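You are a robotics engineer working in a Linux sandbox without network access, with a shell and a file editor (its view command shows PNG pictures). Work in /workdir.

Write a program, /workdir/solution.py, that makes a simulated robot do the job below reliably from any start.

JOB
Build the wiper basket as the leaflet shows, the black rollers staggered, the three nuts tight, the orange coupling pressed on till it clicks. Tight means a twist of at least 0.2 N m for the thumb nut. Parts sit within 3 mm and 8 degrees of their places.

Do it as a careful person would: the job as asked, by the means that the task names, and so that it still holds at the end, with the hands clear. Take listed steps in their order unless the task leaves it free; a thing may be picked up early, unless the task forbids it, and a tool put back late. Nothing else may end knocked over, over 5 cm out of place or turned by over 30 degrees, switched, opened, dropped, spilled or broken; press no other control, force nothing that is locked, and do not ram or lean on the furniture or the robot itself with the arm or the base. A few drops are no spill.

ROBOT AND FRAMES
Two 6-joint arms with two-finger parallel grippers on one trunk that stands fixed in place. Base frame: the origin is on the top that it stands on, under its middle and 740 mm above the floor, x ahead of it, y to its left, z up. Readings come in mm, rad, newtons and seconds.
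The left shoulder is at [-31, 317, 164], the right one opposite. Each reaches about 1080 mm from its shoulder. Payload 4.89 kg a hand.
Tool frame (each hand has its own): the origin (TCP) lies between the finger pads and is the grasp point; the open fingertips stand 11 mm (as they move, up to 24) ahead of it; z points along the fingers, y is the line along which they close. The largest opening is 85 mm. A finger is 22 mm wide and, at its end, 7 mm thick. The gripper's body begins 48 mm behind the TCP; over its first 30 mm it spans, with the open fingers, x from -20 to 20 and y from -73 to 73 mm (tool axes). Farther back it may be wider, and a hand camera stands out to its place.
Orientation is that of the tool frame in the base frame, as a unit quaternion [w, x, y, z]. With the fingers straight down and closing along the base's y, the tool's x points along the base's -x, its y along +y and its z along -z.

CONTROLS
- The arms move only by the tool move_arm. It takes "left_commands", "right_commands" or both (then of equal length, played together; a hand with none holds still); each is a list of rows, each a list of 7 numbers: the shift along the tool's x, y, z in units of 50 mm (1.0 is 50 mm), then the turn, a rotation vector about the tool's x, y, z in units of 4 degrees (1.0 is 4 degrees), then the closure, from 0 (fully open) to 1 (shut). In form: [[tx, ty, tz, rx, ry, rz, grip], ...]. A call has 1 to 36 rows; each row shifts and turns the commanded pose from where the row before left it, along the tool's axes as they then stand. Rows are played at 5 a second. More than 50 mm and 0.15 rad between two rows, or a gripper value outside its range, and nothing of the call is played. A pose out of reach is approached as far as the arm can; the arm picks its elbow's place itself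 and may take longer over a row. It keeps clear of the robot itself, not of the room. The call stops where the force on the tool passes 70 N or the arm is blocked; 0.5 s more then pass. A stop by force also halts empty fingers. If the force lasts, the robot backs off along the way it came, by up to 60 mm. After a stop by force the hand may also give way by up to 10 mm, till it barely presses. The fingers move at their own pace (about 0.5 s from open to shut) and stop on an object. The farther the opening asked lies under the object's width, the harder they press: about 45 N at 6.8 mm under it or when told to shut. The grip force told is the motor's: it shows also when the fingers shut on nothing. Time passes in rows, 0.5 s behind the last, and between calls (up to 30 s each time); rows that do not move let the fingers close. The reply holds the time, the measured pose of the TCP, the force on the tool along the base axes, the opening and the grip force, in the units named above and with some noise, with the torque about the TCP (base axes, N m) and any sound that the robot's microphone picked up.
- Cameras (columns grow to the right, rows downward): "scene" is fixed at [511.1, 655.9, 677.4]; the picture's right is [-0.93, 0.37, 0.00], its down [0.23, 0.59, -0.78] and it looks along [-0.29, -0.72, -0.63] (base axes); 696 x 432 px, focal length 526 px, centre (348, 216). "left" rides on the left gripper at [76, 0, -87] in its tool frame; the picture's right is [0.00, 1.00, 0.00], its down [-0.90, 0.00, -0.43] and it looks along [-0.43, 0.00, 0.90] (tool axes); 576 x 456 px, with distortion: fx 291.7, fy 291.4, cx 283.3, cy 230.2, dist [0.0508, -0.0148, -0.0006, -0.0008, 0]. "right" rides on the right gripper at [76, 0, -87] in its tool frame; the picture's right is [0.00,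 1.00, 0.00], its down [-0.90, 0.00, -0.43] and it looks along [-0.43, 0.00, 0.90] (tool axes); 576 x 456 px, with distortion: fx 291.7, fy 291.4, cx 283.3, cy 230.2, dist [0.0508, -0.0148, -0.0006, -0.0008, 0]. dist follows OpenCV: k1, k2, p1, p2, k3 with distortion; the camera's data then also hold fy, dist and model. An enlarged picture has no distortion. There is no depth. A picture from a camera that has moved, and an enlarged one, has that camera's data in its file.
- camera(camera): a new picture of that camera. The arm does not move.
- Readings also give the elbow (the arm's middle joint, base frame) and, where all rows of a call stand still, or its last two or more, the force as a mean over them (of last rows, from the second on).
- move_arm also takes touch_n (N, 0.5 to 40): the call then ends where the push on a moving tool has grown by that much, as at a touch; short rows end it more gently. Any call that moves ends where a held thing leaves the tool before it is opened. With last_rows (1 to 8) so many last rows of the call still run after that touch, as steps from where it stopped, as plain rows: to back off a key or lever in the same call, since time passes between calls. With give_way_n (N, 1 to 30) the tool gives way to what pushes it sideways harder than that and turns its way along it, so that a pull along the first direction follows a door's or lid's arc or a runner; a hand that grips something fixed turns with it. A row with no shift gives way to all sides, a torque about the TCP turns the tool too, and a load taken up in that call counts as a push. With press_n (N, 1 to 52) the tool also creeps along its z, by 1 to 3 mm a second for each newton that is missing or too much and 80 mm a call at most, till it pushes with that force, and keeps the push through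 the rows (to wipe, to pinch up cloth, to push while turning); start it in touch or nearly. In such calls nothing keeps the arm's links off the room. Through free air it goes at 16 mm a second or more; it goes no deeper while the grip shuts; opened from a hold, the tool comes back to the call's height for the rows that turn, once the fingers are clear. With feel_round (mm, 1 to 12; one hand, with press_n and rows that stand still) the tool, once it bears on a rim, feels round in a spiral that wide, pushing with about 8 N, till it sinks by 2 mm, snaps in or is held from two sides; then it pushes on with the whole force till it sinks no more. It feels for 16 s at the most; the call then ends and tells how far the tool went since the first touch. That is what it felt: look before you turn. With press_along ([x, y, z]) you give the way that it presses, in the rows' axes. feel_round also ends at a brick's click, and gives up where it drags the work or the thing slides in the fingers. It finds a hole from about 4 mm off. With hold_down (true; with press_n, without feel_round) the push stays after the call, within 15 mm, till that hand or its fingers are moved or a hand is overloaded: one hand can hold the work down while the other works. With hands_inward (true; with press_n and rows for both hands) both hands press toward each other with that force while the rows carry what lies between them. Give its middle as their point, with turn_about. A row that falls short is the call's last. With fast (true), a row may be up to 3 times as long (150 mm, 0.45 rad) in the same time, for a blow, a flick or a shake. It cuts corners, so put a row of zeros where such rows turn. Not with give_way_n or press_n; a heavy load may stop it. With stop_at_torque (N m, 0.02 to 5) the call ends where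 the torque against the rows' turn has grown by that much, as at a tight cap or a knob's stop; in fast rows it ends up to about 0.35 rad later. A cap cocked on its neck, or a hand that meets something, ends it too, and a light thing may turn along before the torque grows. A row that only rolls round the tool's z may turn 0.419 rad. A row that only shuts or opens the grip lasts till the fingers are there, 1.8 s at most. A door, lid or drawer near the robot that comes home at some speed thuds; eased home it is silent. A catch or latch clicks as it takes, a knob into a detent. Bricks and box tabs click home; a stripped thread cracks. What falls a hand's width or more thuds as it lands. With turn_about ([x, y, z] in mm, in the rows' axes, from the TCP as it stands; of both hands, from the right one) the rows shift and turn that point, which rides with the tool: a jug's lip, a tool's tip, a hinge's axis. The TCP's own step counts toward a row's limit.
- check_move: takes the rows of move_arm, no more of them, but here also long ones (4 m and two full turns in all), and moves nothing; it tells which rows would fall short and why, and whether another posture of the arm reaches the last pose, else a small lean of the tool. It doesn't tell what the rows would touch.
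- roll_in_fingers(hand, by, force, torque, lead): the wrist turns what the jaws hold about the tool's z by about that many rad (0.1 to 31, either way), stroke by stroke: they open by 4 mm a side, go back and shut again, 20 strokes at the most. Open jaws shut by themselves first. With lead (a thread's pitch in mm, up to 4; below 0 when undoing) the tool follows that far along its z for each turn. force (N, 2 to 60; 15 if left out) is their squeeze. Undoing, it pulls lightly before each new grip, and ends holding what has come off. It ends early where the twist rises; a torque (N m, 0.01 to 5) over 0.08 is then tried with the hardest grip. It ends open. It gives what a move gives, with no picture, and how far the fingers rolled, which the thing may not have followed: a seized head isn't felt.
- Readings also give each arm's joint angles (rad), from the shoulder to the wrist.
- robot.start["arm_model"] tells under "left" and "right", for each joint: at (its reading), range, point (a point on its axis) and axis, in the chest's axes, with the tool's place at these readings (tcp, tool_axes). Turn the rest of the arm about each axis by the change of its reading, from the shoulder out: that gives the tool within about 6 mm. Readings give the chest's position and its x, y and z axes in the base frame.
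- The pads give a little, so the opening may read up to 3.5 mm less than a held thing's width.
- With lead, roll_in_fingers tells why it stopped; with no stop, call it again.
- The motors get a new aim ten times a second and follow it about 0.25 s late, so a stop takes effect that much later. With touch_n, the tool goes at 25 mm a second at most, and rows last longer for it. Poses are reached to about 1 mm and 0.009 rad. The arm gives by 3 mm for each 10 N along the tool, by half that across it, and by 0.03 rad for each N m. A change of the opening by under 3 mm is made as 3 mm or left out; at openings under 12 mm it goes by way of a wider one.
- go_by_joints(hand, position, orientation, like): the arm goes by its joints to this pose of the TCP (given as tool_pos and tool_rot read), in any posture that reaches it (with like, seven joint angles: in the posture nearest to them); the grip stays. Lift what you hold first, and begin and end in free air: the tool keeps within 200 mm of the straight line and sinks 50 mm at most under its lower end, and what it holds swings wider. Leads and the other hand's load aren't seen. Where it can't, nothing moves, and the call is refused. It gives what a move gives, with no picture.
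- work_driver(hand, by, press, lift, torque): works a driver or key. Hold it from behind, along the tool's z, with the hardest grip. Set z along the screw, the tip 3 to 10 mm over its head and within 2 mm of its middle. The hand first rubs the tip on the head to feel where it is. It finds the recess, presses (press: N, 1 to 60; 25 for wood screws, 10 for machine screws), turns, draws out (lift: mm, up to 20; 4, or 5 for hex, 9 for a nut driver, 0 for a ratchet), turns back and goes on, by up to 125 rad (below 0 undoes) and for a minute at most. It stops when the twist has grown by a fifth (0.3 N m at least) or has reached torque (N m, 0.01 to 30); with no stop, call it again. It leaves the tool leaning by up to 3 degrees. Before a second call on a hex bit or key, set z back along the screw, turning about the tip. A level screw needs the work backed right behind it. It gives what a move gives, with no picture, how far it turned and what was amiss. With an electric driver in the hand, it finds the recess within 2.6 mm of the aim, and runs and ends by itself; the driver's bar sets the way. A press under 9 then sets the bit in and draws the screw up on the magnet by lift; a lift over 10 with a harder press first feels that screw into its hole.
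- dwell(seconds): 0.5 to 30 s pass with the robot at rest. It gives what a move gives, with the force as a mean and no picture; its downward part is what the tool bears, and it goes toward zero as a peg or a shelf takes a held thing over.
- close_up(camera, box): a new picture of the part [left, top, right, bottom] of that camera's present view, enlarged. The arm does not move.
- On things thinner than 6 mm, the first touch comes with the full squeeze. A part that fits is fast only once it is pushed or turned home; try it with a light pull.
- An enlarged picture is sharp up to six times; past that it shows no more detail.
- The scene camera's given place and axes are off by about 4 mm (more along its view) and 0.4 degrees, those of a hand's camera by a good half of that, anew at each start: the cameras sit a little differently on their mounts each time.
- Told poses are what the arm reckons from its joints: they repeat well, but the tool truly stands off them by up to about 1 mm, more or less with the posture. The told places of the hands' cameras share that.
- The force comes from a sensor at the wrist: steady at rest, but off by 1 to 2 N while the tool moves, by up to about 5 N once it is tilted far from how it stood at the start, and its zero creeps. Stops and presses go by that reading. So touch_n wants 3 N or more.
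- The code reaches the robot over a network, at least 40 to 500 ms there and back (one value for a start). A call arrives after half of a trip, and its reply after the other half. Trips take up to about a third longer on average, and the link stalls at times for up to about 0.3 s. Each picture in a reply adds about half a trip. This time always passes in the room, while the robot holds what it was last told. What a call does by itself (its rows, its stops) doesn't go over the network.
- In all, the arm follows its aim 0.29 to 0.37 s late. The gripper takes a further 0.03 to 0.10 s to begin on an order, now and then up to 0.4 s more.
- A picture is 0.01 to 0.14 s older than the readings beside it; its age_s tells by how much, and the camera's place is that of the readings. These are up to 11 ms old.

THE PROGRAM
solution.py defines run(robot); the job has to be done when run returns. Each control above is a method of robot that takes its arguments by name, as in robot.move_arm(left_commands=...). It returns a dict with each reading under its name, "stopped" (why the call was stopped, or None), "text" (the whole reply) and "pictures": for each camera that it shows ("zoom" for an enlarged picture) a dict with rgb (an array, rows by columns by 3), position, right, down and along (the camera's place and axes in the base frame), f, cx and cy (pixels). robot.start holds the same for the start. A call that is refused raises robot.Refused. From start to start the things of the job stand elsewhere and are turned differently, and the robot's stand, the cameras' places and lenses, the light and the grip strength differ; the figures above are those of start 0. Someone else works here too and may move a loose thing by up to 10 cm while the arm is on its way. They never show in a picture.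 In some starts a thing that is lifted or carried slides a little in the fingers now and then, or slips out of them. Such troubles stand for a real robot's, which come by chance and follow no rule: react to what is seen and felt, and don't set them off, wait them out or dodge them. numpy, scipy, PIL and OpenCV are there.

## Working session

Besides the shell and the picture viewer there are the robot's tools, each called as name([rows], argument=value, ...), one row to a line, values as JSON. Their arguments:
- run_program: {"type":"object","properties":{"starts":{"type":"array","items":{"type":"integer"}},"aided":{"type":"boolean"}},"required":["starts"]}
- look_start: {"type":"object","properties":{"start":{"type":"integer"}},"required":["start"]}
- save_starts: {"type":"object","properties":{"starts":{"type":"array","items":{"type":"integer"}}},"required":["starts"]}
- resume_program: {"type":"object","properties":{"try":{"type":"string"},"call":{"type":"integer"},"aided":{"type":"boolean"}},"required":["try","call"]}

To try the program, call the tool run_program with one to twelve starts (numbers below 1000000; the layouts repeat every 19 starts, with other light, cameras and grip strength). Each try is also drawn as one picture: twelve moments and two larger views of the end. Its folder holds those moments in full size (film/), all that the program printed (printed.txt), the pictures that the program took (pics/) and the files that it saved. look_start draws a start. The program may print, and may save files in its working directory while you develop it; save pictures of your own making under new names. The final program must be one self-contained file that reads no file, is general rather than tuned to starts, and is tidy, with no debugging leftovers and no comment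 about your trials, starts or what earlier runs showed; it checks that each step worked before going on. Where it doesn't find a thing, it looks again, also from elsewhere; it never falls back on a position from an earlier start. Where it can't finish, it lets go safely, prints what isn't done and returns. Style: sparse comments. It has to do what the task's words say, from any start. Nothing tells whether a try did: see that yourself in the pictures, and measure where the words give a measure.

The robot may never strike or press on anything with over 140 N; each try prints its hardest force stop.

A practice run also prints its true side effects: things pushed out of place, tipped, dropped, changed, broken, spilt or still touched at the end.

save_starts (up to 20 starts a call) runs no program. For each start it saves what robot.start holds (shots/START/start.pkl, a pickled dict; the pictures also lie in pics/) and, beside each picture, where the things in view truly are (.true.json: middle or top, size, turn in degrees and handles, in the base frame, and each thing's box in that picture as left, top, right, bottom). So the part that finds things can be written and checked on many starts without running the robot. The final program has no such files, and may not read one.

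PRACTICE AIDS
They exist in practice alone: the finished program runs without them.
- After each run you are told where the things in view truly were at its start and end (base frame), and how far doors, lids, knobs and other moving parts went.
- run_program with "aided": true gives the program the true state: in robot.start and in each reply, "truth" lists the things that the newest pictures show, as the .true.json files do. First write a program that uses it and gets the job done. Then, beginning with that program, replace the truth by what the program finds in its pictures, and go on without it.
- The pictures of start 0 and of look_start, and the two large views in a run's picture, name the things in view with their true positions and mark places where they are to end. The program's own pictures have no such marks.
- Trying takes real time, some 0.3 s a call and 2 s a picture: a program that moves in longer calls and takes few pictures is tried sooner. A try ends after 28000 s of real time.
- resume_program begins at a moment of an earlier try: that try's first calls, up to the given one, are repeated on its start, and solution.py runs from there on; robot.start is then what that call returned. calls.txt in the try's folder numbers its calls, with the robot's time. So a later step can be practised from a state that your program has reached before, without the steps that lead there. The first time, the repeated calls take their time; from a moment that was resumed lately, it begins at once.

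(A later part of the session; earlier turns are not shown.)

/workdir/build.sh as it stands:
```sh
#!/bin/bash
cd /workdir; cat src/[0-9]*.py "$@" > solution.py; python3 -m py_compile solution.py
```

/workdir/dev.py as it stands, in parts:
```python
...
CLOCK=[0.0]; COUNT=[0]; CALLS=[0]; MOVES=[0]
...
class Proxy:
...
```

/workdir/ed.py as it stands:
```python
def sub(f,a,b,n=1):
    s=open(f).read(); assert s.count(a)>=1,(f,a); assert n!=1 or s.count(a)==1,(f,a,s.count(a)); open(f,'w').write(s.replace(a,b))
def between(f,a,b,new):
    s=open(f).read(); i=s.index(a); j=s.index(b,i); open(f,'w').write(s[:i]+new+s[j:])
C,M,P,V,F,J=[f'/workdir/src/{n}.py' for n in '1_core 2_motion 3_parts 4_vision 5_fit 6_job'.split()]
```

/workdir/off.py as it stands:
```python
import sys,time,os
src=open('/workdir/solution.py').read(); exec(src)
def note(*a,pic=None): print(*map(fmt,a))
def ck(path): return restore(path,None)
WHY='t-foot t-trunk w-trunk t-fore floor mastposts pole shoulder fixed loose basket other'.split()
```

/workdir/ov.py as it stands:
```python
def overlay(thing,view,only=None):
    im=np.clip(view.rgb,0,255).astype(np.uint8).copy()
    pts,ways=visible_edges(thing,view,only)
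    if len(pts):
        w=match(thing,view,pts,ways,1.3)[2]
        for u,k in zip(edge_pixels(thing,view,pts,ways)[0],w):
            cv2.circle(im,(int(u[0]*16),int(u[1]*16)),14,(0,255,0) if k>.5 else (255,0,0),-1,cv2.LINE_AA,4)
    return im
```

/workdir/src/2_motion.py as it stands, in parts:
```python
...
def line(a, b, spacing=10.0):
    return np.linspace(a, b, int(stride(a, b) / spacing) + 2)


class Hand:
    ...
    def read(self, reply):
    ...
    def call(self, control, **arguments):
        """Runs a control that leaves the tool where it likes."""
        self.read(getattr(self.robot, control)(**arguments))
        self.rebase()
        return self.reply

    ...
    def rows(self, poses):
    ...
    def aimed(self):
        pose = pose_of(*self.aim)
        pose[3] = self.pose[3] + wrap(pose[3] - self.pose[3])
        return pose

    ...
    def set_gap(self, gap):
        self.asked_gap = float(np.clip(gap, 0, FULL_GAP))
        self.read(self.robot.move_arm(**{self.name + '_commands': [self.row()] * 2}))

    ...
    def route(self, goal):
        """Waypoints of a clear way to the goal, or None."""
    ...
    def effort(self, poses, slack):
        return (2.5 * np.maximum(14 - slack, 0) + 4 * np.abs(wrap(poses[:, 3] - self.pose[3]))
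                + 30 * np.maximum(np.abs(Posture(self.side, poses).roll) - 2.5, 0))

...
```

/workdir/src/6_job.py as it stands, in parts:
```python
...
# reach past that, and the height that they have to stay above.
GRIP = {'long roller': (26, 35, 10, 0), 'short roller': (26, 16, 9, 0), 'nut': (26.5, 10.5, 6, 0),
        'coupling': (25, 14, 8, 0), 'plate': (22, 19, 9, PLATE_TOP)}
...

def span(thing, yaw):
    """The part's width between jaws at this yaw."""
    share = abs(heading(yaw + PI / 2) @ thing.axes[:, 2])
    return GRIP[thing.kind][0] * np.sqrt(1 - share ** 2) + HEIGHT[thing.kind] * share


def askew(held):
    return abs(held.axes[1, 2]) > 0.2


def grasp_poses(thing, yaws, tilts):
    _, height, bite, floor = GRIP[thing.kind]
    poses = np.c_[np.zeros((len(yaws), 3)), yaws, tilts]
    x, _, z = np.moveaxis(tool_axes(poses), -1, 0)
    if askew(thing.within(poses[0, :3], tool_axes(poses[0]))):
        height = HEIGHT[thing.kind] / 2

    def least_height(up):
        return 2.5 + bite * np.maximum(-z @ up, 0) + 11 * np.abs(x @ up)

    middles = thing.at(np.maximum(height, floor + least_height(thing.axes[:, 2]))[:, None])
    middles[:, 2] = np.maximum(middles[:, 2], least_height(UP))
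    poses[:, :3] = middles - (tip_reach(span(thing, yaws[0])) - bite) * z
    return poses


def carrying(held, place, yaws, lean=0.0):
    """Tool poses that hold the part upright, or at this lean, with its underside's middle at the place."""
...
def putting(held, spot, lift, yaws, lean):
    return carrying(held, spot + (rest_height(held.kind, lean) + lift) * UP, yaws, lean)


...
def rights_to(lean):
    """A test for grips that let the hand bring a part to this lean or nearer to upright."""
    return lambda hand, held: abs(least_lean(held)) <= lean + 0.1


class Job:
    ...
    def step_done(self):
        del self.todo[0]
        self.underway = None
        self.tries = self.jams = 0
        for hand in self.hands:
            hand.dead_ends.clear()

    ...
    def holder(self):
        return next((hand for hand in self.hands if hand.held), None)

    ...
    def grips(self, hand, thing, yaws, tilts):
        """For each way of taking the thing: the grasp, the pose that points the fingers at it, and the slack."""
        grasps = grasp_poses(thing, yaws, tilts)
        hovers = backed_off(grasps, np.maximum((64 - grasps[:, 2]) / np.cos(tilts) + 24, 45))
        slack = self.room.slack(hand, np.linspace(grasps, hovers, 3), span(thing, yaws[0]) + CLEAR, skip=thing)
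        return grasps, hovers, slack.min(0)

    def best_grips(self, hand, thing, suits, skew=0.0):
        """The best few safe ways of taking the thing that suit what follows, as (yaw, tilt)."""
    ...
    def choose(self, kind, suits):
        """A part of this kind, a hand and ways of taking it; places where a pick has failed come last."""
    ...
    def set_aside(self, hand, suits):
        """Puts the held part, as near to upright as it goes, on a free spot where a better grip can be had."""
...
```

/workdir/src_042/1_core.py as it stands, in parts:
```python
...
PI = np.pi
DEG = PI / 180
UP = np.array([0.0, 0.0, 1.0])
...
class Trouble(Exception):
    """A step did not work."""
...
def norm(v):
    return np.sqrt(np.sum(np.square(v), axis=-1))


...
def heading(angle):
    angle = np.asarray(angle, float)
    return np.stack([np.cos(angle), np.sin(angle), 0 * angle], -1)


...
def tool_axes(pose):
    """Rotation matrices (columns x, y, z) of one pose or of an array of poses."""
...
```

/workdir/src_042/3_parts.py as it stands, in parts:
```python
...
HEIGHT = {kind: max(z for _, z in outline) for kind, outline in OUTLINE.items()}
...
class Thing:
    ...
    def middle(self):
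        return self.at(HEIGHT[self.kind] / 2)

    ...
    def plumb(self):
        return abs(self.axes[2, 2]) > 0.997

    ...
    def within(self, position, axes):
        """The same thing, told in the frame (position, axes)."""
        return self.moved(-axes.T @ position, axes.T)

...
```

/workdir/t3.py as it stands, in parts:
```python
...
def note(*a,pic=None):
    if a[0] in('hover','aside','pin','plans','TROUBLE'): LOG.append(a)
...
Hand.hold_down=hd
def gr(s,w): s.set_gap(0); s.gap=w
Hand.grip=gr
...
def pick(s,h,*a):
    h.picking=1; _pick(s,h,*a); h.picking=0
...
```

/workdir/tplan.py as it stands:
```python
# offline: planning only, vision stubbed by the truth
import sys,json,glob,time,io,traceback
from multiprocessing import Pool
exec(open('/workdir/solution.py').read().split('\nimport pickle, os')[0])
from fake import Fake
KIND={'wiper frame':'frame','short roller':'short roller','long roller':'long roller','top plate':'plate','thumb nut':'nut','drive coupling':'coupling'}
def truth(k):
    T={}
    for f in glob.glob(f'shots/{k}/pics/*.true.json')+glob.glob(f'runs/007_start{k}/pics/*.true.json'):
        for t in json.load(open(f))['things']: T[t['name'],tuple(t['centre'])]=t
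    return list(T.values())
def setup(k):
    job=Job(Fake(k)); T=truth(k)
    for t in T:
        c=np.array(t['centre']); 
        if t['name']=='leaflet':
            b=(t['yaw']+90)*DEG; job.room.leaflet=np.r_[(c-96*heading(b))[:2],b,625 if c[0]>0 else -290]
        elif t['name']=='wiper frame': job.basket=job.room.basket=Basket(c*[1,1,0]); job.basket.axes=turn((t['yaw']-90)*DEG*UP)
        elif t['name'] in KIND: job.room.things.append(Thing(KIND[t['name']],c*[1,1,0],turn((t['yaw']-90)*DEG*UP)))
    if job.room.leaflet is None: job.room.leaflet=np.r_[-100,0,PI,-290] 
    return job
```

```bash
cd /workdir; cat > e4.py <<'E'
exec(open('ed.py').read())
sub(J,'''def span(thing, yaw):
    """The part's width between jaws at this yaw."""
    share = abs(heading(yaw + PI / 2) @ thing.axes[:, 2])
    return GRIP[thing.kind][0] * np.sqrt(1 - share ** 2) + HEIGHT[thing.kind] * share


def askew(held):
    return abs(held.axes[1, 2]) > 0.2
''','''def span(thing, yaw):
    """The part's width between jaws at this yaw."""
    share = abs(heading(yaw + PI / 2) @ thing.axes[:, 2])
    return GRIP[thing.kind][0] * np.sqrt(1 - share ** 2) + HEIGHT[thing.kind] * share


def askew(thing, closing=(0, 1, 0)):
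    """Whether the part's axis is not square to the line along which the jaws close."""
    return abs(thing.axes[:, 2] @ closing) > 0.2
''')
sub(J,'''    x, _, z = np.moveaxis(tool_axes(poses), -1, 0)
    if askew(thing.within(poses[0, :3], tool_axes(poses[0]))):
''','''    x, y, z = np.moveaxis(tool_axes(poses), -1, 0)
    if askew(thing, y[0]):
''')
E
python3 e4.py
cat > exp.py <<'E'

START=int(os.getcwd().split('start')[-1]) if 'start' in os.getcwd() else 0
SKEWED=(0,1,2,3)
print=lambda *a:None
_ck=checkpoint
def checkpoint(job):
    _ck(job)
    if CLOCK[0]>1250: job.tries=99; raise RuntimeError('time')
    if job.tries>=5 and job.basket: note('GIVEUP',job.todo[0][0]); job.step_done(); job.lost=True
    if not job.todo: raise RuntimeError('end')
_ga=Proxy.__getattr__
SEEN=set()
def ga(s,n):
    f=_ga(s,n)
    def g(**k):
        x=f(**k)
        for t in x.get('truth') or []:
            key=(t['name'],tuple(np.round(np.array(t['centre'])/4)))
            if t.get('tilt',0)>3 and t['name']!='leaflet' and t['centre'][2]<(300 if START in SKEWED else 30) and t['tilt']>45 and key not in SEEN: SEEN.add(key); note('TRUTH',t['name'],t['centre'],t['yaw'],t['tilt'])
        return x
    return g
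Proxy.__getattr__=ga
RNG=np.random.default_rng(START); DROP=[True]
_init=Job.__init__
if START not in SKEWED:
    _ttb=Hand.travel_to_best
    def ttb(self,poses,slack,cost=0):
        if not(DROP[0] and self.held and self.held.kind=='long roller' and poses[0,2]>150): return _ttb(self,poses,slack,cost)
        DROP[0]=False
        i=np.argmin(self.effort(poses,slack)+cost+1e4*(slack<=0)); way=[self.aimed()]+self.route(poses[i])
        P=np.concatenate([line(a,b,22)[1:] for a,b in zip(way,way[1:])])
        far=[k for k in range(1,min(len(P)-1,11)) if norm((P[k+1]-np.r_[self.room.basket.origin,0,0])[:2])>75] or [0]
        k=int(RNG.choice(far)); rows=self.rows(P[:k+2]); 
        for r in rows[-3:]: r[6]=1-(self.gap+9)/85
        note('DROP',self.held.kind,P[0][:2],P[k][:3],P[k][4]/DEG); self.held=None; self.call('move_arm',**{self.name+'_commands':rows}); self.set_gap(0)
        raise Trouble('dropped')
    Hand.travel_to_best=ttb
    _sd=Job.step_done
    def sd(s): _sd(s); DROP[0]=True
    Job.step_done=sd
    def init(s,r): _init(s,r); s.todo=s.todo[:9]
else:
    _ll=least_lean; LAY=[False]
    least_lean=lambda held: PI/2 if LAY[0] else _ll(held)
    def drill(self,kind,skew):
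        if self.holder(): self.set_aside(self.holder(),rights_to(PI))
        lying=lambda:[t for t in self.room.things if t.kind==kind and not t.plumb()]
        if not lying():
            while not self.holder(): self.pick(*self.choose(kind,lambda h,held:-40<carrying(held,UP,0)[4]/DEG<-36))
            LAY[0]=True
            try: self.set_aside(self.holder(),rights_to(PI))
            finally: LAY[0]=False
        for _ in range(4):
            if self.holder() or not lying(): break
            t=lying()[0]
            for hand in sorted(self.hands,key=lambda h:-h.side*t.origin[1]):
                ways=self.best_grips(hand,t,rights_to(PI/2),skew*DEG)
                if len(ways):
                    if START%2: ways=ways[::-1]
                    note('SKEW',kind,skew); self.pick(hand,t,ways); break
        if self.holder(): self.set_aside(self.holder(),rights_to(PI))
        self.step_done()
    Job.drill=drill; drill.__qualname__='Job.drill'
    def init(s,r):
        _init(s,r); T=s.todo; D=lambda k:[(f'drill {k} {a}',Job.drill,k,a) for a in (85,20,-70,-20,70,85)]
        s.todo=D('short roller')[:4]+[T[0]]+D('long roller')+[T[1]]+D('coupling')[:3]+D('nut')[1:4:2]+D('long roller')[:2]+[T[2]]
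Job.__init__=init
E
./build.sh dev.py; python3 t3.py 0 3 5 11 12 2>&1 | tail -8; cat > t26.py <<'E'
exec(open('off.py').read())
job=ck('runs/042_start50/ck_17.pkl'); print([(t.kind,t.middle().round(),t.axes[:,2].round(2)) for t in job.room.things if 'long' in t.kind])
t=time.time(); h,th,w=job.choose('long roller',lambda *a:False); print(h.name,w/DEG,time.time()-t,span(th,w[0,0]))
g,hv,sl=job.grips(h,th,*w.T); print(sl); held=th.within(g[0,:3],tool_axes(g[0])); print(askew(held),least_lean(held),putting(held,np.zeros(3),0,0,least_lean(held)),g[0])
E
python3 t26.py
```

```text
  File "<string>", line 1664, in fit_roller
  File "<string>", line 1623, in fetch
  File "/workdir/t3.py", line 24, in pick
    h.picking=1; _pick(s,h,*a); h.picking=0
                 ~~~~~^^^^^^^^
  File "<string>", line 1570, in pick
TypeError: gr() takes 2 positional arguments but 3 were given

[('long roller', array([175., 408.,  13.]), array([-0.06,  1.  ,  0.  ]))]
left [[ -1.5955182  36.       ]
 [ -1.5955182  44.       ]
 [178.4044818 -44.       ]
 [178.4044818 -52.       ]
 [178.4044818 -60.       ]
 [ -1.5955182  52.       ]] 0.2798600196838379 47.0948107255676
[19.40048442 18.57474294 14.145553   17.21229046 15.33964556  2.98722675]
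True 1.5707963267948966 [  8.80163697 -22.41438071  26.47113097   0.           0.62831853] [ 1.82141545e+02  4.07386316e+02  2.64711310e+01 -2.78470459e-02
  6.28318531e-01]
```

```bash
cd /workdir; cat > e5.py <<'E'
exec(open('ed.py').read())
sub(J,'''    share = abs(heading(yaw + PI / 2) @ thing.axes[:, 2])
    return GRIP[thing.kind][0] * np.sqrt(1 - share ** 2) + HEIGHT[thing.kind] * share
''','''    closing, axis = heading(yaw + PI / 2), thing.axes[:, 2]
    return GRIP[thing.kind][0] * norm(np.cross(closing, axis)) + HEIGHT[thing.kind] * abs(closing @ axis)
''')
sub('t3.py','def gr(s,w):','def gr(s,w,m):')
E
python3 e5.py; ./build.sh dev.py; python3 t3.py 0 3 5 11 12 2>&1 | tail -8 | cut -c1-200; python3 t26.py | head -3; ./build.sh dev.py exp.py
```

```text
 0 left 0 asides 1 r55/8p r55/8p r55/8p sim 620 cpu 31 34@185 33@185 
 3 left 0 asides 1 r55/11p r55/11p r55/11p sim 617 cpu 29 34@185 25@185 
 5 left 0 asides 2 l42/5g l42/5g r45/7p sim 606 cpu 22 33@185 34@185 
11 left 0 asides 1 r45/10p r45/10p r45/10p sim 591 cpu 25 34@185 34@185 
12 left 0 asides 1 l55/10p r45/10p r45/10p sim 588 cpu 25 34@185 34@185 
[('long roller', array([175., 408.,  13.]), array([-0.06,  1.  ,  0.  ]))]
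left [[ -1.5955182  36.       ]
 [ -1.5955182  44.       ]
```

run_program(starts=[0,1,2,3,50,5,7,8,9,10,11,53], aided=true)

```text
start 0: the program ran to its end; ended at 1265 s after 483 calls; force stops 0; side effects: none; picture: runs/043_start0/film.png
truly, at the start (base frame, mm): wiper frame middle [124.0, -42.0, 73.0], turned 66.0 degrees; short roller middle [247.0, -352.0, 13.0], turned 102.0 degrees; long roller middle [66.0, -291.0, 23.0], turned 90.0 degrees; long roller middle [0.0, -158.0, 23.0], turned 65.0 degrees; long roller middle [78.0, -181.0, 23.0], turned 58.0 degrees; short roller middle [146.0, -293.0, 13.0], turned 119.0 degrees; long roller middle [289.0, -188.0, 23.0], turned 75.0 degrees; long roller middle [192.0, -273.0, 23.0], turned 101.0 degrees; long roller middle [278.0, -56.0, 23.0], turned 101.0 degrees; short roller middle [149.0, -161.0, 13.0], turned 125.0 degrees; top plate middle [5.0, 124.0, 20.0], turned 102.0 degrees; thumb nut middle [243.0, 123.0, 8.0], turned 105.0 degrees; thumb nut middle [297.0, 81.0, 8.0], turned 75.0 degrees; thumb nut middle [283.0, 272.0, 8.0], turned 92.0 degrees; drive coupling middle [177.0, 255.0, 16.0], turned 76.0 degrees
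truly, at the end (base frame, mm): wiper frame middle [124.0, -43.0, 73.0], turned 66.0 degrees; short roller middle [247.0, -352.0, 13.0], turned 102.0 degrees; long roller middle [66.0, -291.0, 23.0], turned 90.0 degrees; long roller middle [0.0, -158.0, 23.0], turned 65.0 degrees; long roller middle [119.0, -7.0, 37.0], turned -176.0 degrees; short roller middle [146.0, -293.0, 13.0], turned 119.0 degrees; long roller middle [289.0, -188.0, 23.0], turned 75.0 degrees; long roller middle [192.0, -273.0, 23.0], turned 101.0 degrees; long roller middle [278.0, -56.0, 23.0], turned 101.0 degrees; short roller middle [157.0, -57.0, 27.0], turned -154.0 degrees; top plate middle [5.0, 124.0, 20.0], turned 102.0 degrees; thumb nut middle [243.0, 123.0, 8.0], turned 105.0 degrees; thumb nut middle [297.0, 81.0, 8.0], turned 75.0 degrees; thumb nut middle [283.0, 272.0, 8.0], turned 92.0 degrees; drive coupling middle [232.0, 19.0, 12.0], turned 161.0 degrees; leaflet middle [-192.0, -117.0, 133.0], turned 97.0 degrees

start 1: the program ran to its end; ended at 953 s after 415 calls; force stops 0; side effects: none; picture: runs/043_start1/film.png
truly, at the start (base frame, mm): wiper frame middle [148.0, 20.0, 73.0], turned -88.0 degrees; short roller middle [150.0, 293.0, 13.0], turned -88.0 degrees; long roller middle [257.0, 234.0, 23.0], turned -97.0 degrees; long roller middle [304.0, 104.0, 23.0], turned -74.0 degrees; long roller middle [246.0, 44.0, 23.0], turned -82.0 degrees; short roller middle [-18.0, 160.0, 13.0], turned -92.0 degrees; long roller middle [14.0, 229.0, 23.0], turned -117.0 degrees; long roller middle [165.0, 218.0, 23.0], turned -86.0 degrees; long roller middle [40.0, 96.0, 23.0], turned -110.0 degrees; short roller middle [125.0,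 132.0, 13.0], turned -92.0 degrees; top plate middle [249.0, -147.0, 20.0], turned -75.0 degrees; thumb nut middle [24.0, -89.0, 8.0], turned -109.0 degrees; thumb nut middle [4.0, -159.0, 8.0], turned -70.0 degrees; thumb nut middle [-16.0, -210.0, 8.0], turned -116.0 degrees; drive coupling middle [125.0, -160.0, 16.0], turned -117.0 degrees; leaflet middle [473.0, -106.0, 133.0], turned -92.0 degrees
truly, at the end (base frame, mm): wiper frame middle [157.0, 9.0, 73.0], turned -71.0 degrees; short roller middle [150.0, 293.0, 13.0], turned -88.0 degrees; long roller middle [257.0, 234.0, 23.0], turned -97.0 degrees; long roller middle [164.0, 44.0, 37.0], turned -75.0 degrees; long roller middle [185.0, -15.0, 37.0], turned -35.0 degrees; short roller middle [123.0, -4.0, 27.0], turned -77.0 degrees; long roller middle [14.0, 229.0, 23.0], turned -117.0 degrees; long roller middle [165.0, 218.0, 23.0], turned -86.0 degrees; long roller middle [286.0, -59.0, 12.0], turned 40.0 degrees; short roller middle [232.0, 142.0, 12.0], turned -99.0 degrees; top plate middle [249.0, -147.0, 20.0], turned -75.0 degrees; thumb nut middle [303.0, 31.0, 13.0], turned 20.0 degrees; thumb nut middle [4.0, -159.0, 8.0], turned -70.0 degrees; thumb nut middle [-16.0, -210.0, 8.0], turned -116.0 degrees; drive coupling middle [159.0, -94.0, 12.0], turned -107.0 degrees; leaflet middle [473.0, -106.0, 133.0], turned -92.0 degrees

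start 2: the program ran to its end; ended at 1261 s after 425 calls; force stops 0; side effects: wb roller10 is still touched; picture: runs/043_start2/film.png
truly, at the start (base frame, mm): wiper frame middle [208.0, 20.0, 73.0], turned -108.0 degrees; long roller middle [314.0, 300.0, 23.0], turned -93.0 degrees; long roller middle [295.0, 171.0, 23.0], turned -68.0 degrees; long roller middle [216.0, 171.0, 23.0], turned -79.0 degrees; short roller middle [39.0, 268.0, 13.0], turned -110.0 degrees; long roller middle [15.0, 161.0, 23.0], turned -102.0 degrees; long roller middle [152.0, 179.0, 23.0], turned -104.0 degrees; short roller middle [96.0, 53.0, 13.0], turned -85.0 degrees; top plate middle [212.0, -176.0, 20.0], turned -86.0 degrees; thumb nut middle [100.0, -44.0, 8.0], turned -106.0 degrees; thumb nut middle [125.0, -174.0, 8.0], turned -80.0 degrees; thumb nut middle [66.0, -288.0, 8.0], turned -125.0 degrees; drive coupling middle [237.0, -309.0, 16.0], turned -114.0 degrees; leaflet middle [452.0, 27.0, 133.0], turned -90.0 degrees
truly, at the end (base frame, mm): wiper frame middle [209.0, 20.0, 73.0], turned -108.0 degrees; short roller middle [174.0, 30.0, 27.0], turned -154.0 degrees; long roller middle [314.0, 300.0, 23.0], turned -93.0 degrees; long roller middle [295.0, 171.0, 23.0], turned -68.0 degrees; long roller middle [309.0, -440.0, 305.0], turned 69.0 degrees; short roller middle [323.0, -44.0, 13.0], turned -139.0 degrees; long roller middle [204.0, 328.0, 23.0], turned -72.0 degrees; long roller middle [15.0, 161.0, 23.0], turned -102.0 degrees; long roller middle [152.0, 179.0, 23.0], turned -104.0 degrees; short roller middle [328.0, -249.0, 12.0], turned -160.0 degrees; top plate middle [212.0, -176.0, 20.0], turned -86.0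 degrees; thumb nut middle [100.0, -44.0, 8.0], turned -106.0 degrees; thumb nut middle [125.0, -174.0, 8.0], turned -80.0 degrees; thumb nut middle [66.0, -288.0, 8.0], turned -125.0 degrees; drive coupling middle [237.0, -309.0, 16.0], turned -114.0 degrees

start 3: the program ran to its end; ended at 1303 s after 496 calls; force stops 0; side effects: none; picture: runs/043_start3/film.png
truly, at the start (base frame, mm): wiper frame middle [132.0, 94.0, 73.0], turned 119.0 degrees; short roller middle [155.0, -198.0, 13.0], turned 113.0 degrees; long roller middle [60.0, -159.0, 23.0], turned 119.0 degrees; long roller middle [106.0, -54.0, 23.0], turned 109.0 degrees; short roller middle [221.0, -167.0, 13.0], turned 73.0 degrees; long roller middle [106.0, -234.0, 23.0], turned 100.0 degrees; long roller middle [132.0, -114.0, 23.0], turned 87.0 degrees; long roller middle [273.0, 59.0, 23.0], turned 61.0 degrees; top plate middle [82.0, 257.0, 20.0], turned 76.0 degrees; thumb nut middle [274.0, 150.0, 8.0], turned 99.0 degrees; thumb nut middle [249.0, 240.0, 8.0], turned 59.0 degrees; thumb nut middle [303.0, 286.0, 8.0], turned 124.0 degrees; drive coupling middle [-26.0, 313.0, 16.0], turned 90.0 degrees
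truly, at the end (base frame, mm): wiper frame middle [131.0, 94.0, 73.0], turned 120.0 degrees; short roller middle [155.0, -198.0, 13.0], turned 113.0 degrees; long roller middle [-19.0, -221.0, 23.0], turned 77.0 degrees; long roller middle [59.0, -150.0, 23.0], turned 118.0 degrees; long roller middle [220.0, -8.0, 12.0], turned 111.0 degrees; short roller middle [221.0, -167.0, 13.0], turned 73.0 degrees; long roller middle [106.0, -234.0, 23.0], turned 100.0 degrees; long roller middle [132.0, -114.0, 23.0], turned 87.0 degrees; long roller middle [100.0, 111.0, 37.0], turned 48.0 degrees; short roller middle [163.0, 112.0, 27.0], turned -82.0 degrees; top plate middle [82.0, 257.0, 20.0], turned 76.0 degrees; thumb nut middle [293.0, 155.0, 13.0], turned 130.0 degrees; thumb nut middle [249.0, 240.0, 8.0], turned 59.0 degrees; thumb nut middle [303.0, 286.0, 8.0], turned 124.0 degrees; drive coupling middle [276.0, 69.0, 12.0], turned 126.0 degrees; leaflet middle [-203.0, 28.0, 133.0], turned 90.0 degrees

start 50: the program ran to its end; ended at 968 s after 386 calls; force stops 0; side effects: none; picture: runs/043_start50/film.png
truly, at the start (base frame, mm): wiper frame middle [194.0, 29.0, 73.0], turned -123.0 degrees; short roller middle [60.0, 289.0, 13.0], turned -109.0 degrees; long roller middle [297.0, 108.0, 23.0], turned -100.0 degrees; long roller middle [191.0, 149.0, 23.0], turned -61.0 degrees; short roller middle [8.0, 171.0, 13.0], turned -129.0 degrees; long roller middle [182.0, 243.0, 23.0], turned -109.0 degrees; long roller middle [234.0, 204.0, 23.0], turned -56.0 degrees; long roller middle [35.0, 85.0, 23.0], turned -125.0 degrees; short roller middle [129.0, 237.0, 13.0], turned -66.0 degrees; top plate middle [248.0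, -165.0, 20.0], turned -94.0 degrees; thumb nut middle [89.0, -47.0, 8.0], turned -60.0 degrees; thumb nut middle [77.0, -148.0, 8.0], turned -66.0 degrees; thumb nut middle [115.0, -299.0, 8.0], turned -123.0 degrees; drive coupling middle [271.0, -259.0, 16.0], turned -81.0 degrees; leaflet middle [454.0, 12.0, 133.0], turned -83.0 degrees
truly, at the end (base frame, mm): wiper frame middle [194.0, 30.0, 73.0], turned -122.0 degrees; short roller middle [226.0, 47.0, 117.0], turned -104.0 degrees; long roller middle [164.0, 49.0, 107.0], turned -83.0 degrees; long roller middle [193.0, -6.0, 37.0], turned -106.0 degrees; long roller middle [194.0, -6.0, 107.0], turned 37.0 degrees; short roller middle [193.0, -6.0, 72.0], turned -153.0 degrees; long roller middle [226.0, 47.0, 82.0], turned -100.0 degrees; long roller middle [163.0, 49.0, 62.0], turned -69.0 degrees; long roller middle [226.0, 47.0, 37.0], turned -129.0 degrees; short roller middle [163.0, 48.0, 27.0], turned -117.0 degrees; top plate middle [248.0, -165.0, 20.0], turned -94.0 degrees; thumb nut middle [89.0, -47.0, 8.0], turned -60.0 degrees; thumb nut middle [77.0, -148.0, 8.0], turned -66.0 degrees; thumb nut middle [115.0, -299.0, 8.0], turned -123.0 degrees; drive coupling middle [271.0, -259.0, 16.0], turned -81.0 degrees

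start 5: the program ran to its end; ended at 957 s after 389 calls; force stops 0; side effects: none; picture: runs/043_start5/film.png
truly, at the start (base frame, mm): wiper frame middle [198.0, 41.0, 73.0], turned -91.0 degrees; short roller middle [2.0, 288.0, 13.0], turned -127.0 degrees; long roller middle [270.0, 261.0, 23.0], turned -64.0 degrees; long roller middle [181.0, 289.0, 23.0], turned -108.0 degrees; long roller middle [214.0, 158.0, 23.0], turned -117.0 degrees; short roller middle [93.0, 219.0, 13.0], turned -62.0 degrees; long roller middle [248.0, 326.0, 23.0], turned -115.0 degrees; long roller middle [14.0, 115.0, 23.0], turned -56.0 degrees; long roller middle [186.0, 223.0, 23.0], turned -111.0 degrees; short roller middle [73.0, 125.0, 13.0], turned -104.0 degrees; top plate middle [238.0, -103.0, 20.0], turned -115.0 degrees; thumb nut middle [13.0, -80.0, 8.0], turned -86.0 degrees; thumb nut middle [74.0, -169.0, 8.0], turned -81.0 degrees; leaflet middle [481.0, 37.0, 133.0], turned -80.0 degrees
truly, at the end (base frame, mm): wiper frame middle [198.0, 41.0, 73.0], turned -91.0 degrees; short roller middle [217.0, 72.0, 117.0], turned -128.0 degrees; long roller middle [217.0, 72.0, 37.0], turned -95.0 degrees; long roller middle [162.0, 42.0, 62.0], turned -99.0 degrees; long roller middle [216.0, 10.0, 37.0], turned -111.0 degrees; short roller middle [216.0, 9.0, 72.0], turned -68.0 degrees; long roller middle [162.0, 42.0, 107.0], turned 41.0 degrees; long roller middle [216.0, 72.0, 82.0], turned -89.0 degrees; long roller middle [215.0, 10.0, 107.0], turned 179.0 degrees; short roller middle [162.0, 42.0, 27.0], turned -104.0 degrees; top plate middle [238.0, -103.0, 20.0], turned -115.0 degrees; thumb nut middle [13.0, -80.0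, 8.0], turned -86.0 degrees; thumb nut middle [174.0, -209.0, 8.0], turned -74.0 degrees; thumb nut middle [74.0, -169.0, 8.0], turned -81.0 degrees; drive coupling middle [239.0, -271.0, 16.0], turned -55.0 degrees

start 7: the program ran to its end; ended at 1240 s after 480 calls; force stops 0; side effects: none; picture: runs/043_start7/film.png
truly, at the start (base frame, mm): wiper frame middle [131.0, -16.0, 73.0], turned -54.0 degrees; short roller middle [-12.0, 228.0, 13.0], turned -67.0 degrees; long roller middle [217.0, 239.0, 23.0], turned -120.0 degrees; long roller middle [331.0, 87.0, 23.0], turned -60.0 degrees; long roller middle [199.0, 146.0, 23.0], turned -104.0 degrees; short roller middle [78.0, 167.0, 13.0], turned -106.0 degrees; long roller middle [219.0, 285.0, 23.0], turned -89.0 degrees; long roller middle [221.0, 94.0, 23.0], turned -123.0 degrees; long roller middle [139.0, 120.0, 23.0], turned -119.0 degrees; short roller middle [142.0, 205.0, 13.0], turned -89.0 degrees; top plate middle [304.0, -170.0, 20.0], turned -114.0 degrees; thumb nut middle [166.0, -222.0, 8.0], turned -113.0 degrees; thumb nut middle [49.0, -248.0, 8.0], turned -70.0 degrees; thumb nut middle [137.0, -331.0, 8.0], turned -109.0 degrees; drive coupling middle [239.0, -270.0, 16.0], turned -125.0 degrees; leaflet middle [496.0, -36.0, 133.0], turned -87.0 degrees
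truly, at the end (base frame, mm): wiper frame middle [131.0, -16.0, 73.0], turned -54.0 degrees; short roller middle [127.0, 21.0, 117.0], turned -65.0 degrees; long roller middle [126.0, 20.0, 82.0], turned -104.0 degrees; long roller middle [126.0, 20.0, 37.0], turned 148.0 degrees; long roller middle [164.0, -30.0, 37.0], turned -90.0 degrees; short roller middle [102.0, -37.0, 27.0], turned 5.0 degrees; long roller middle [101.0, -37.0, 107.0], turned -96.0 degrees; long roller middle [102.0, -37.0, 62.0], turned -66.0 degrees; long roller middle [163.0, -30.0, 107.0], turned -165.0 degrees; short roller middle [163.0, -31.0, 72.0], turned -92.0 degrees; top plate middle [304.0, -170.0, 20.0], turned -114.0 degrees; thumb nut middle [166.0, -222.0, 8.0], turned -113.0 degrees; thumb nut middle [137.0, -331.0, 8.0], turned -109.0 degrees; drive coupling middle [239.0, -270.0, 16.0], turned -125.0 degrees

start 8: the program ran to its end; ended at 1162 s after 445 calls; force stops 0; side effects: none; picture: runs/043_start8/film.png
truly, at the start (base frame, mm): wiper frame middle [208.0, 19.0, 73.0], turned -85.0 degrees; long roller middle [262.0, 189.0, 23.0], turned -105.0 degrees; long roller middle [88.0, 122.0, 23.0], turned -55.0 degrees; long roller middle [138.0, 103.0, 23.0], turned -75.0 degrees; short roller middle [197.0, 109.0, 13.0], turned -103.0 degrees; long roller middle [211.0, 262.0, 23.0], turned -55.0 degrees; long roller middle [131.0, 281.0, 23.0], turned -56.0 degrees; long roller middle [67.0, 59.0, 23.0], turned -71.0 degrees; short roller middle [187.0, 197.0, 13.0], turned -68.0 degrees; top plate middle [227.0, -147.0, 20.0], turned -54.0 degrees; thumb nut middle [75.0, -125.0, 8.0], turned -78.0 degrees; thumb nut middle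 [39.0, -212.0, 8.0], turned -79.0 degrees; thumb nut middle [116.0, -211.0, 8.0], turned -55.0 degrees; drive coupling middle [143.0, -281.0, 16.0], turned -113.0 degrees; leaflet middle [459.0, -95.0, 133.0], turned -78.0 degrees
truly, at the end (base frame, mm): wiper frame middle [208.0, 19.0, 73.0], turned -86.0 degrees; short roller middle [223.0, 51.0, 117.0], turned -87.0 degrees; long roller middle [172.0, 16.0, 62.0], turned -105.0 degrees; long roller middle [224.0, 51.0, 37.0], turned -48.0 degrees; long roller middle [228.0, -11.0, 107.0], turned 95.0 degrees; short roller middle [172.0, 16.0, 27.0], turned -75.0 degrees; long roller middle [224.0, 51.0, 82.0], turned -47.0 degrees; long roller middle [172.0, 16.0, 107.0], turned 171.0 degrees; long roller middle [228.0, -12.0, 37.0], turned -75.0 degrees; short roller middle [228.0, -11.0, 72.0], turned -68.0 degrees; top plate middle [227.0, -147.0, 20.0], turned -54.0 degrees; thumb nut middle [75.0, -125.0, 8.0], turned -78.0 degrees; thumb nut middle [39.0, -212.0, 8.0], turned -79.0 degrees; thumb nut middle [116.0, -211.0, 8.0], turned -55.0 degrees; drive coupling middle [143.0, -281.0, 16.0], turned -113.0 degrees; leaflet middle [459.0, -95.0, 133.0], turned -78.0 degrees

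start 9: the program ran to its end; ended at 865 s after 367 calls; force stops 0; side effects: none; picture: runs/043_start9/film.png
truly, at the start (base frame, mm): wiper frame middle [151.0, 7.0, 73.0], turned -85.0 degrees; long roller middle [270.0, 242.0, 23.0], turned -83.0 degrees; long roller middle [310.0, 133.0, 23.0], turned -90.0 degrees; long roller middle [252.0, 135.0, 23.0], turned -73.0 degrees; short roller middle [102.0, 231.0, 13.0], turned -127.0 degrees; long roller middle [105.0, 287.0, 23.0], turned -104.0 degrees; long roller middle [71.0, 125.0, 23.0], turned -108.0 degrees; long roller middle [238.0, 82.0, 23.0], turned -80.0 degrees; short roller middle [181.0, 137.0, 13.0], turned -97.0 degrees; top plate middle [279.0, -28.0, 20.0], turned -94.0 degrees; thumb nut middle [123.0, -129.0, 8.0], turned -106.0 degrees; thumb nut middle [45.0, -146.0, 8.0], turned -52.0 degrees; thumb nut middle [-4.0, -242.0, 8.0], turned -88.0 degrees; drive coupling middle [270.0, -139.0, 16.0], turned -52.0 degrees; leaflet middle [482.0, 49.0, 133.0], turned -84.0 degrees
truly, at the end (base frame, mm): wiper frame middle [151.0, 6.0, 73.0], turned -85.0 degrees; short roller middle [166.0, 40.0, 117.0], turned -22.0 degrees; long roller middle [115.0, 3.0, 107.0], turned -79.0 degrees; long roller middle [166.0, 39.0, 82.0], turned -82.0 degrees; long roller middle [115.0, 3.0, 62.0], turned -71.0 degrees; short roller middle [171.0, -23.0, 72.0], turned -124.0 degrees; long roller middle [172.0, -22.0, 107.0], turned -131.0 degrees; long roller middle [166.0, 39.0, 37.0], turned -158.0 degrees; long roller middle [171.0, -23.0, 37.0], turned -103.0 degrees; short roller middle [114.0, 3.0, 27.0], turned -87.0 degrees; top plate middle [279.0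, -28.0, 20.0], turned -94.0 degrees; thumb nut middle [123.0, -129.0, 8.0], turned -106.0 degrees; thumb nut middle [45.0, -146.0, 8.0], turned -52.0 degrees; thumb nut middle [-4.0, -242.0, 8.0], turned -88.0 degrees; drive coupling middle [270.0, -139.0, 16.0], turned -52.0 degrees

start 10: the program ran to its end; ended at 1289 s after 435 calls; force stops 0; side effects: none; picture: runs/043_start10/film.png
truly, at the start (base frame, mm): wiper frame middle [164.0, -7.0, 73.0], turned 70.0 degrees; short roller middle [209.0, -293.0, 13.0], turned 79.0 degrees; long roller middle [64.0, -158.0, 23.0], turned 68.0 degrees; long roller middle [113.0, -181.0, 23.0], turned 75.0 degrees; long roller middle [124.0, -125.0, 23.0], turned 108.0 degrees; short roller middle [219.0, -211.0, 13.0], turned 98.0 degrees; long roller middle [340.0, -152.0, 23.0], turned 112.0 degrees; long roller middle [336.0, -88.0, 23.0], turned 79.0 degrees; long roller middle [287.0, 16.0, 23.0], turned 66.0 degrees; short roller middle [289.0, -162.0, 13.0], turned 74.0 degrees; top plate middle [83.0, 182.0, 20.0], turned 57.0 degrees; thumb nut middle [262.0, 103.0, 8.0], turned 93.0 degrees; thumb nut middle [342.0, 206.0, 8.0], turned 104.0 degrees; thumb nut middle [230.0, 225.0, 8.0], turned 54.0 degrees; drive coupling middle [218.0, 361.0, 16.0], turned 81.0 degrees
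truly, at the end (base frame, mm): wiper frame middle [188.0, -87.0, 73.0], turned 152.0 degrees; short roller middle [209.0, -293.0, 13.0], turned 79.0 degrees; long roller middle [207.0, -117.0, 37.0], turned 53.0 degrees; long roller middle [163.0, 392.0, 12.0], turned -102.0 degrees; long roller middle [152.0, -88.0, 37.0], turned -136.0 degrees; short roller middle [205.0, -55.0, 52.0], turned 115.0 degrees; long roller middle [304.0, 394.0, 23.0], turned 139.0 degrees; long roller middle [207.0, -117.0, 82.0], turned 68.0 degrees; long roller middle [152.0, -87.0, 82.0], turned 57.0 degrees; short roller middle [205.0, -55.0, 27.0], turned 149.0 degrees; top plate middle [83.0, 182.0, 20.0], turned 57.0 degrees; thumb nut middle [262.0, 103.0, 8.0], turned 93.0 degrees; thumb nut middle [342.0, 206.0, 8.0], turned 104.0 degrees; thumb nut middle [230.0, 225.0, 8.0], turned 54.0 degrees; drive coupling middle [218.0, 361.0, 16.0], turned 81.0 degrees

start 11: the program ran to its end; ended at 1251 s after 430 calls; force stops 0; side effects: wb roller20 on the floor; picture: runs/043_start11/film.png
truly, at the start (base frame, mm): wiper frame middle [112.0, 10.0, 73.0], turned 91.0 degrees; short roller middle [163.0, -340.0, 13.0], turned 58.0 degrees; long roller middle [-30.0, -287.0, 23.0], turned 74.0 degrees; long roller middle [86.0, -113.0, 23.0], turned 114.0 degrees; long roller middle [1.0, -171.0, 23.0], turned 109.0 degrees; short roller middle [256.0, -214.0, 13.0], turned 88.0 degrees; long roller middle [94.0, -228.0, 23.0], turned 87.0 degrees; long roller middle [292.0, -128.0, 23.0], turned 78.0 degrees; long roller middle [91.0, -166.0, 23.0], turned 54.0 degrees; short roller middle [207.0, -41.0, 13.0], turned 118.0 degrees; top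 plate middle [59.0, 141.0, 20.0], turned 75.0 degrees; thumb nut middle [155.0, 124.0, 8.0], turned 72.0 degrees; thumb nut middle [248.0, 190.0, 8.0], turned 94.0 degrees; thumb nut middle [203.0, 303.0, 8.0], turned 106.0 degrees; drive coupling middle [50.0, 288.0, 16.0], turned 100.0 degrees
truly, at the end (base frame, mm): wiper frame middle [112.0, 10.0, 73.0], turned 91.0 degrees; short roller middle [94.0, -23.0, 117.0], turned 26.0 degrees; long roller middle [148.0, 11.0, 107.0], turned 63.0 degrees; long roller middle [92.0, 40.0, 37.0], turned -82.0 degrees; long roller middle [148.0, 11.0, 62.0], turned 86.0 degrees; short roller middle [92.0, 40.0, 72.0], turned -63.0 degrees; long roller middle [94.0, -23.0, 82.0], turned -10.0 degrees; long roller middle [720.0, 295.0, -728.0], turned -53.0 degrees; long roller middle [94.0, -22.0, 37.0], turned 15.0 degrees; short roller middle [148.0, 11.0, 27.0], turned 98.0 degrees; top plate middle [59.0, 141.0, 20.0], turned 75.0 degrees; thumb nut middle [155.0, 124.0, 8.0], turned 72.0 degrees; thumb nut middle [248.0, 190.0, 8.0], turned 94.0 degrees; thumb nut middle [203.0, 303.0, 8.0], turned 106.0 degrees; drive coupling middle [50.0, 288.0, 16.0], turned 100.0 degrees

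start 53: the program ran to its end; ended at 1287 s after 440 calls; force stops 0; side effects: none; picture: runs/043_start53/film.png
truly, at the start (base frame, mm): wiper frame middle [206.0, -10.0, 73.0], turned -81.0 degrees; long roller middle [301.0, 271.0, 23.0], turned -79.0 degrees; long roller middle [224.0, 282.0, 23.0], turned -58.0 degrees; long roller middle [310.0, 82.0, 23.0], turned -89.0 degrees; short roller middle [59.0, 284.0, 13.0], turned -88.0 degrees; long roller middle [165.0, 308.0, 23.0], turned -120.0 degrees; long roller middle [141.0, 255.0, 23.0], turned -110.0 degrees; long roller middle [17.0, 129.0, 23.0], turned -109.0 degrees; short roller middle [79.0, 224.0, 13.0], turned -64.0 degrees; top plate middle [248.0, -157.0, 20.0], turned -62.0 degrees; thumb nut middle [98.0, -123.0, 8.0], turned -83.0 degrees; thumb nut middle [38.0, -91.0, 8.0], turned -96.0 degrees; thumb nut middle [43.0, -157.0, 8.0], turned -64.0 degrees; drive coupling middle [148.0, -276.0, 16.0], turned -52.0 degrees; leaflet middle [457.0, 124.0, 133.0], turned -85.0 degrees
truly, at the end (base frame, mm): wiper frame middle [206.0, -10.0, 73.0], turned -81.0 degrees; short roller middle [-10.0, 260.0, 13.0], turned -118.0 degrees; long roller middle [171.0, -16.0, 107.0], turned -106.0 degrees; long roller middle [219.0, 24.0, 37.0], turned -74.0 degrees; long roller middle [228.0, -38.0, 37.0], turned -87.0 degrees; short roller middle [229.0, -38.0, 72.0], turned -87.0 degrees; long roller middle [219.0, 24.0, 82.0], turned -93.0 degrees; long roller middle [171.0, -15.0, 62.0], turned -122.0 degrees; long roller middle [360.0, 86.0, 25.0], turned 179.0 degrees; short roller middle [170.0, -16.0, 27.0], turned -70.0 degrees; top plate middle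 [248.0, -157.0, 20.0], turned -62.0 degrees; thumb nut middle [98.0, -123.0, 8.0], turned -83.0 degrees; thumb nut middle [38.0, -91.0, 8.0], turned -96.0 degrees; thumb nut middle [43.0, -157.0, 8.0], turned -64.0 degrees; drive coupling middle [148.0, -276.0, 16.0], turned -52.0 degrees; leaflet middle [458.0, 124.0, 133.0], turned -85.0 degrees
```

```bash
cd /workdir; ls; cat exp.py; ls runs/043; wc -l src/*
```

```text
__pycache__
build.sh
dev.py
dv.py
e1.py
e2.py
e3.py
e4.py
e5.py
ed.py
exp.py
exp_drop.py
exp_probe.py
exp_verify.py
fake.py
final.py
final_040.py
kin.py
m1.py
m2.py
mast.py
mast2.py
mont.py
off.py
ortho.py
ov.py
pics
resume.txt
resume_51.txt
resume_57.txt
runs
sheet.py
shots
solution.py
src
src_032
src_035
src_040
src_042
src_old
st.py
start0
t.py
t1.py
t10.py
t11.py
t12.py
t13.py
t14.py
t15.py
t16.py
t17.py
t18.py
t19.py
t2.py
t20.py
t21.py
t22.py
t23.py
t24.py
t25.py
t26.py
t3.py
t4.py
t5.py
t6.py
t7.py
t8.py
t9.py
tcal.py
tdim.py
tmp.png
tparts.py
tplan.py
tring.py
tsurvey.py
view

START=int(os.getcwd().split('start')[-1]) if 'start' in os.getcwd() else 0
SKEWED=(0,1,2,3)
print=lambda *a:None
_ck=checkpoint
def checkpoint(job):
    _ck(job)
    if CLOCK[0]>1250: job.tries=99; raise RuntimeError('time')
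    if job.tries>=5 and job.basket: note('GIVEUP',job.todo[0][0]); job.step_done(); job.lost=True
    if not job.todo: raise RuntimeError('end')
_ga=Proxy.__getattr__
SEEN=set()
def ga(s,n):
    f=_ga(s,n)
    def g(**k):
        x=f(**k)
        for t in x.get('truth') or []:
            key=(t['name'],tuple(np.round(np.array(t['centre'])/4)))
            if t.get('tilt',0)>3 and t['name']!='leaflet' and t['centre'][2]<(300 if START in SKEWED else 30) and t['tilt']>45 and key not in SEEN: SEEN.add(key); note('TRUTH',t['name'],t['centre'],t['yaw'],t['tilt'])
        return x
    return g
Proxy.__getattr__=ga
RNG=np.random.default_rng(START); DROP=[True]
_init=Job.__init__
if START not in SKEWED:
    _ttb=Hand.travel_to_best
    def ttb(self,poses,slack,cost=0):
        if not(DROP[0] and self.held and self.held.kind=='long roller' and poses[0,2]>150): return _ttb(self,poses,slack,cost)
        DROP[0]=False
        i=np.argmin(self.effort(poses,slack)+cost+1e4*(slack<=0)); way=[self.aimed()]+self.route(poses[i])
        P=np.concatenate([line(a,b,22)[1:] for a,b in zip(way,way[1:])])
        far=[k for k in range(1,min(len(P)-1,11)) if norm((P[k+1]-np.r_[self.room.basket.origin,0,0])[:2])>75] or [0]
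        k=int(RNG.choice(far)); rows=self.rows(P[:k+2]); 
        for r in rows[-3:]: r[6]=1-(self.gap+9)/85
        note('DROP',self.held.kind,P[0][:2],P[k][:3],P[k][4]/DEG); self.held=None; self.call('move_arm',**{self.name+'_commands':rows}); self.set_gap(0)
        raise Trouble('dropped')
    Hand.travel_to_best=ttb
    _sd=Job.step_done
    def sd(s): _sd(s); DROP[0]=True
    Job.step_done=sd
    def init(s,r): _init(s,r); s.todo=s.todo[:9]
else:
    _ll=least_lean; LAY=[False]
    least_lean=lambda held: PI/2 if LAY[0] else _ll(held)
    def drill(self,kind,skew):
        if self.holder(): self.set_aside(self.holder(),rights_to(PI))
        lying=lambda:[t for t in self.room.things if t.kind==kind and not t.plumb()]
        if not lying():
            while not self.holder(): self.pick(*self.choose(kind,lambda h,held:-40<carrying(held,UP,0)[4]/DEG<-36))
            LAY[0]=True
            try: self.set_aside(self.holder(),rights_to(PI))
            finally: LAY[0]=False
        for _ in range(4):
            if self.holder() or not lying(): break
            t=lying()[0]
            for hand in sorted(self.hands,key=lambda h:-h.side*t.origin[1]):
                ways=self.best_grips(hand,t,rights_to(PI/2),skew*DEG)
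                if len(ways):
                    if START%2: ways=ways[::-1]
                    note('SKEW',kind,skew); self.pick(hand,t,ways); break
        if self.holder(): self.set_aside(self.holder(),rights_to(PI))
        self.step_done()
    Job.drill=drill; drill.__qualname__='Job.drill'
    def init(s,r):
        _init(s,r); T=s.todo; D=lambda k:[(f'drill {k} {a}',Job.drill,k,a) for a in (85,20,-70,-20,70,85)]
        s.todo=D('short roller')[:4]+[T[0]]+D('long roller')+[T[1]]+D('coupling')[:3]+D('nut')[1:4:2]+D('long roller')[:2]+[T[2]]
Job.__init__=init
  186 src/1_core.py
  397 src/2_motion.py
  151 src/3_parts.py
  217 src/4_vision.py
  216 src/5_fit.py
  745 src/6_job.py
 1912 totalls: cannot access 'runs/043': No such file or directory
```

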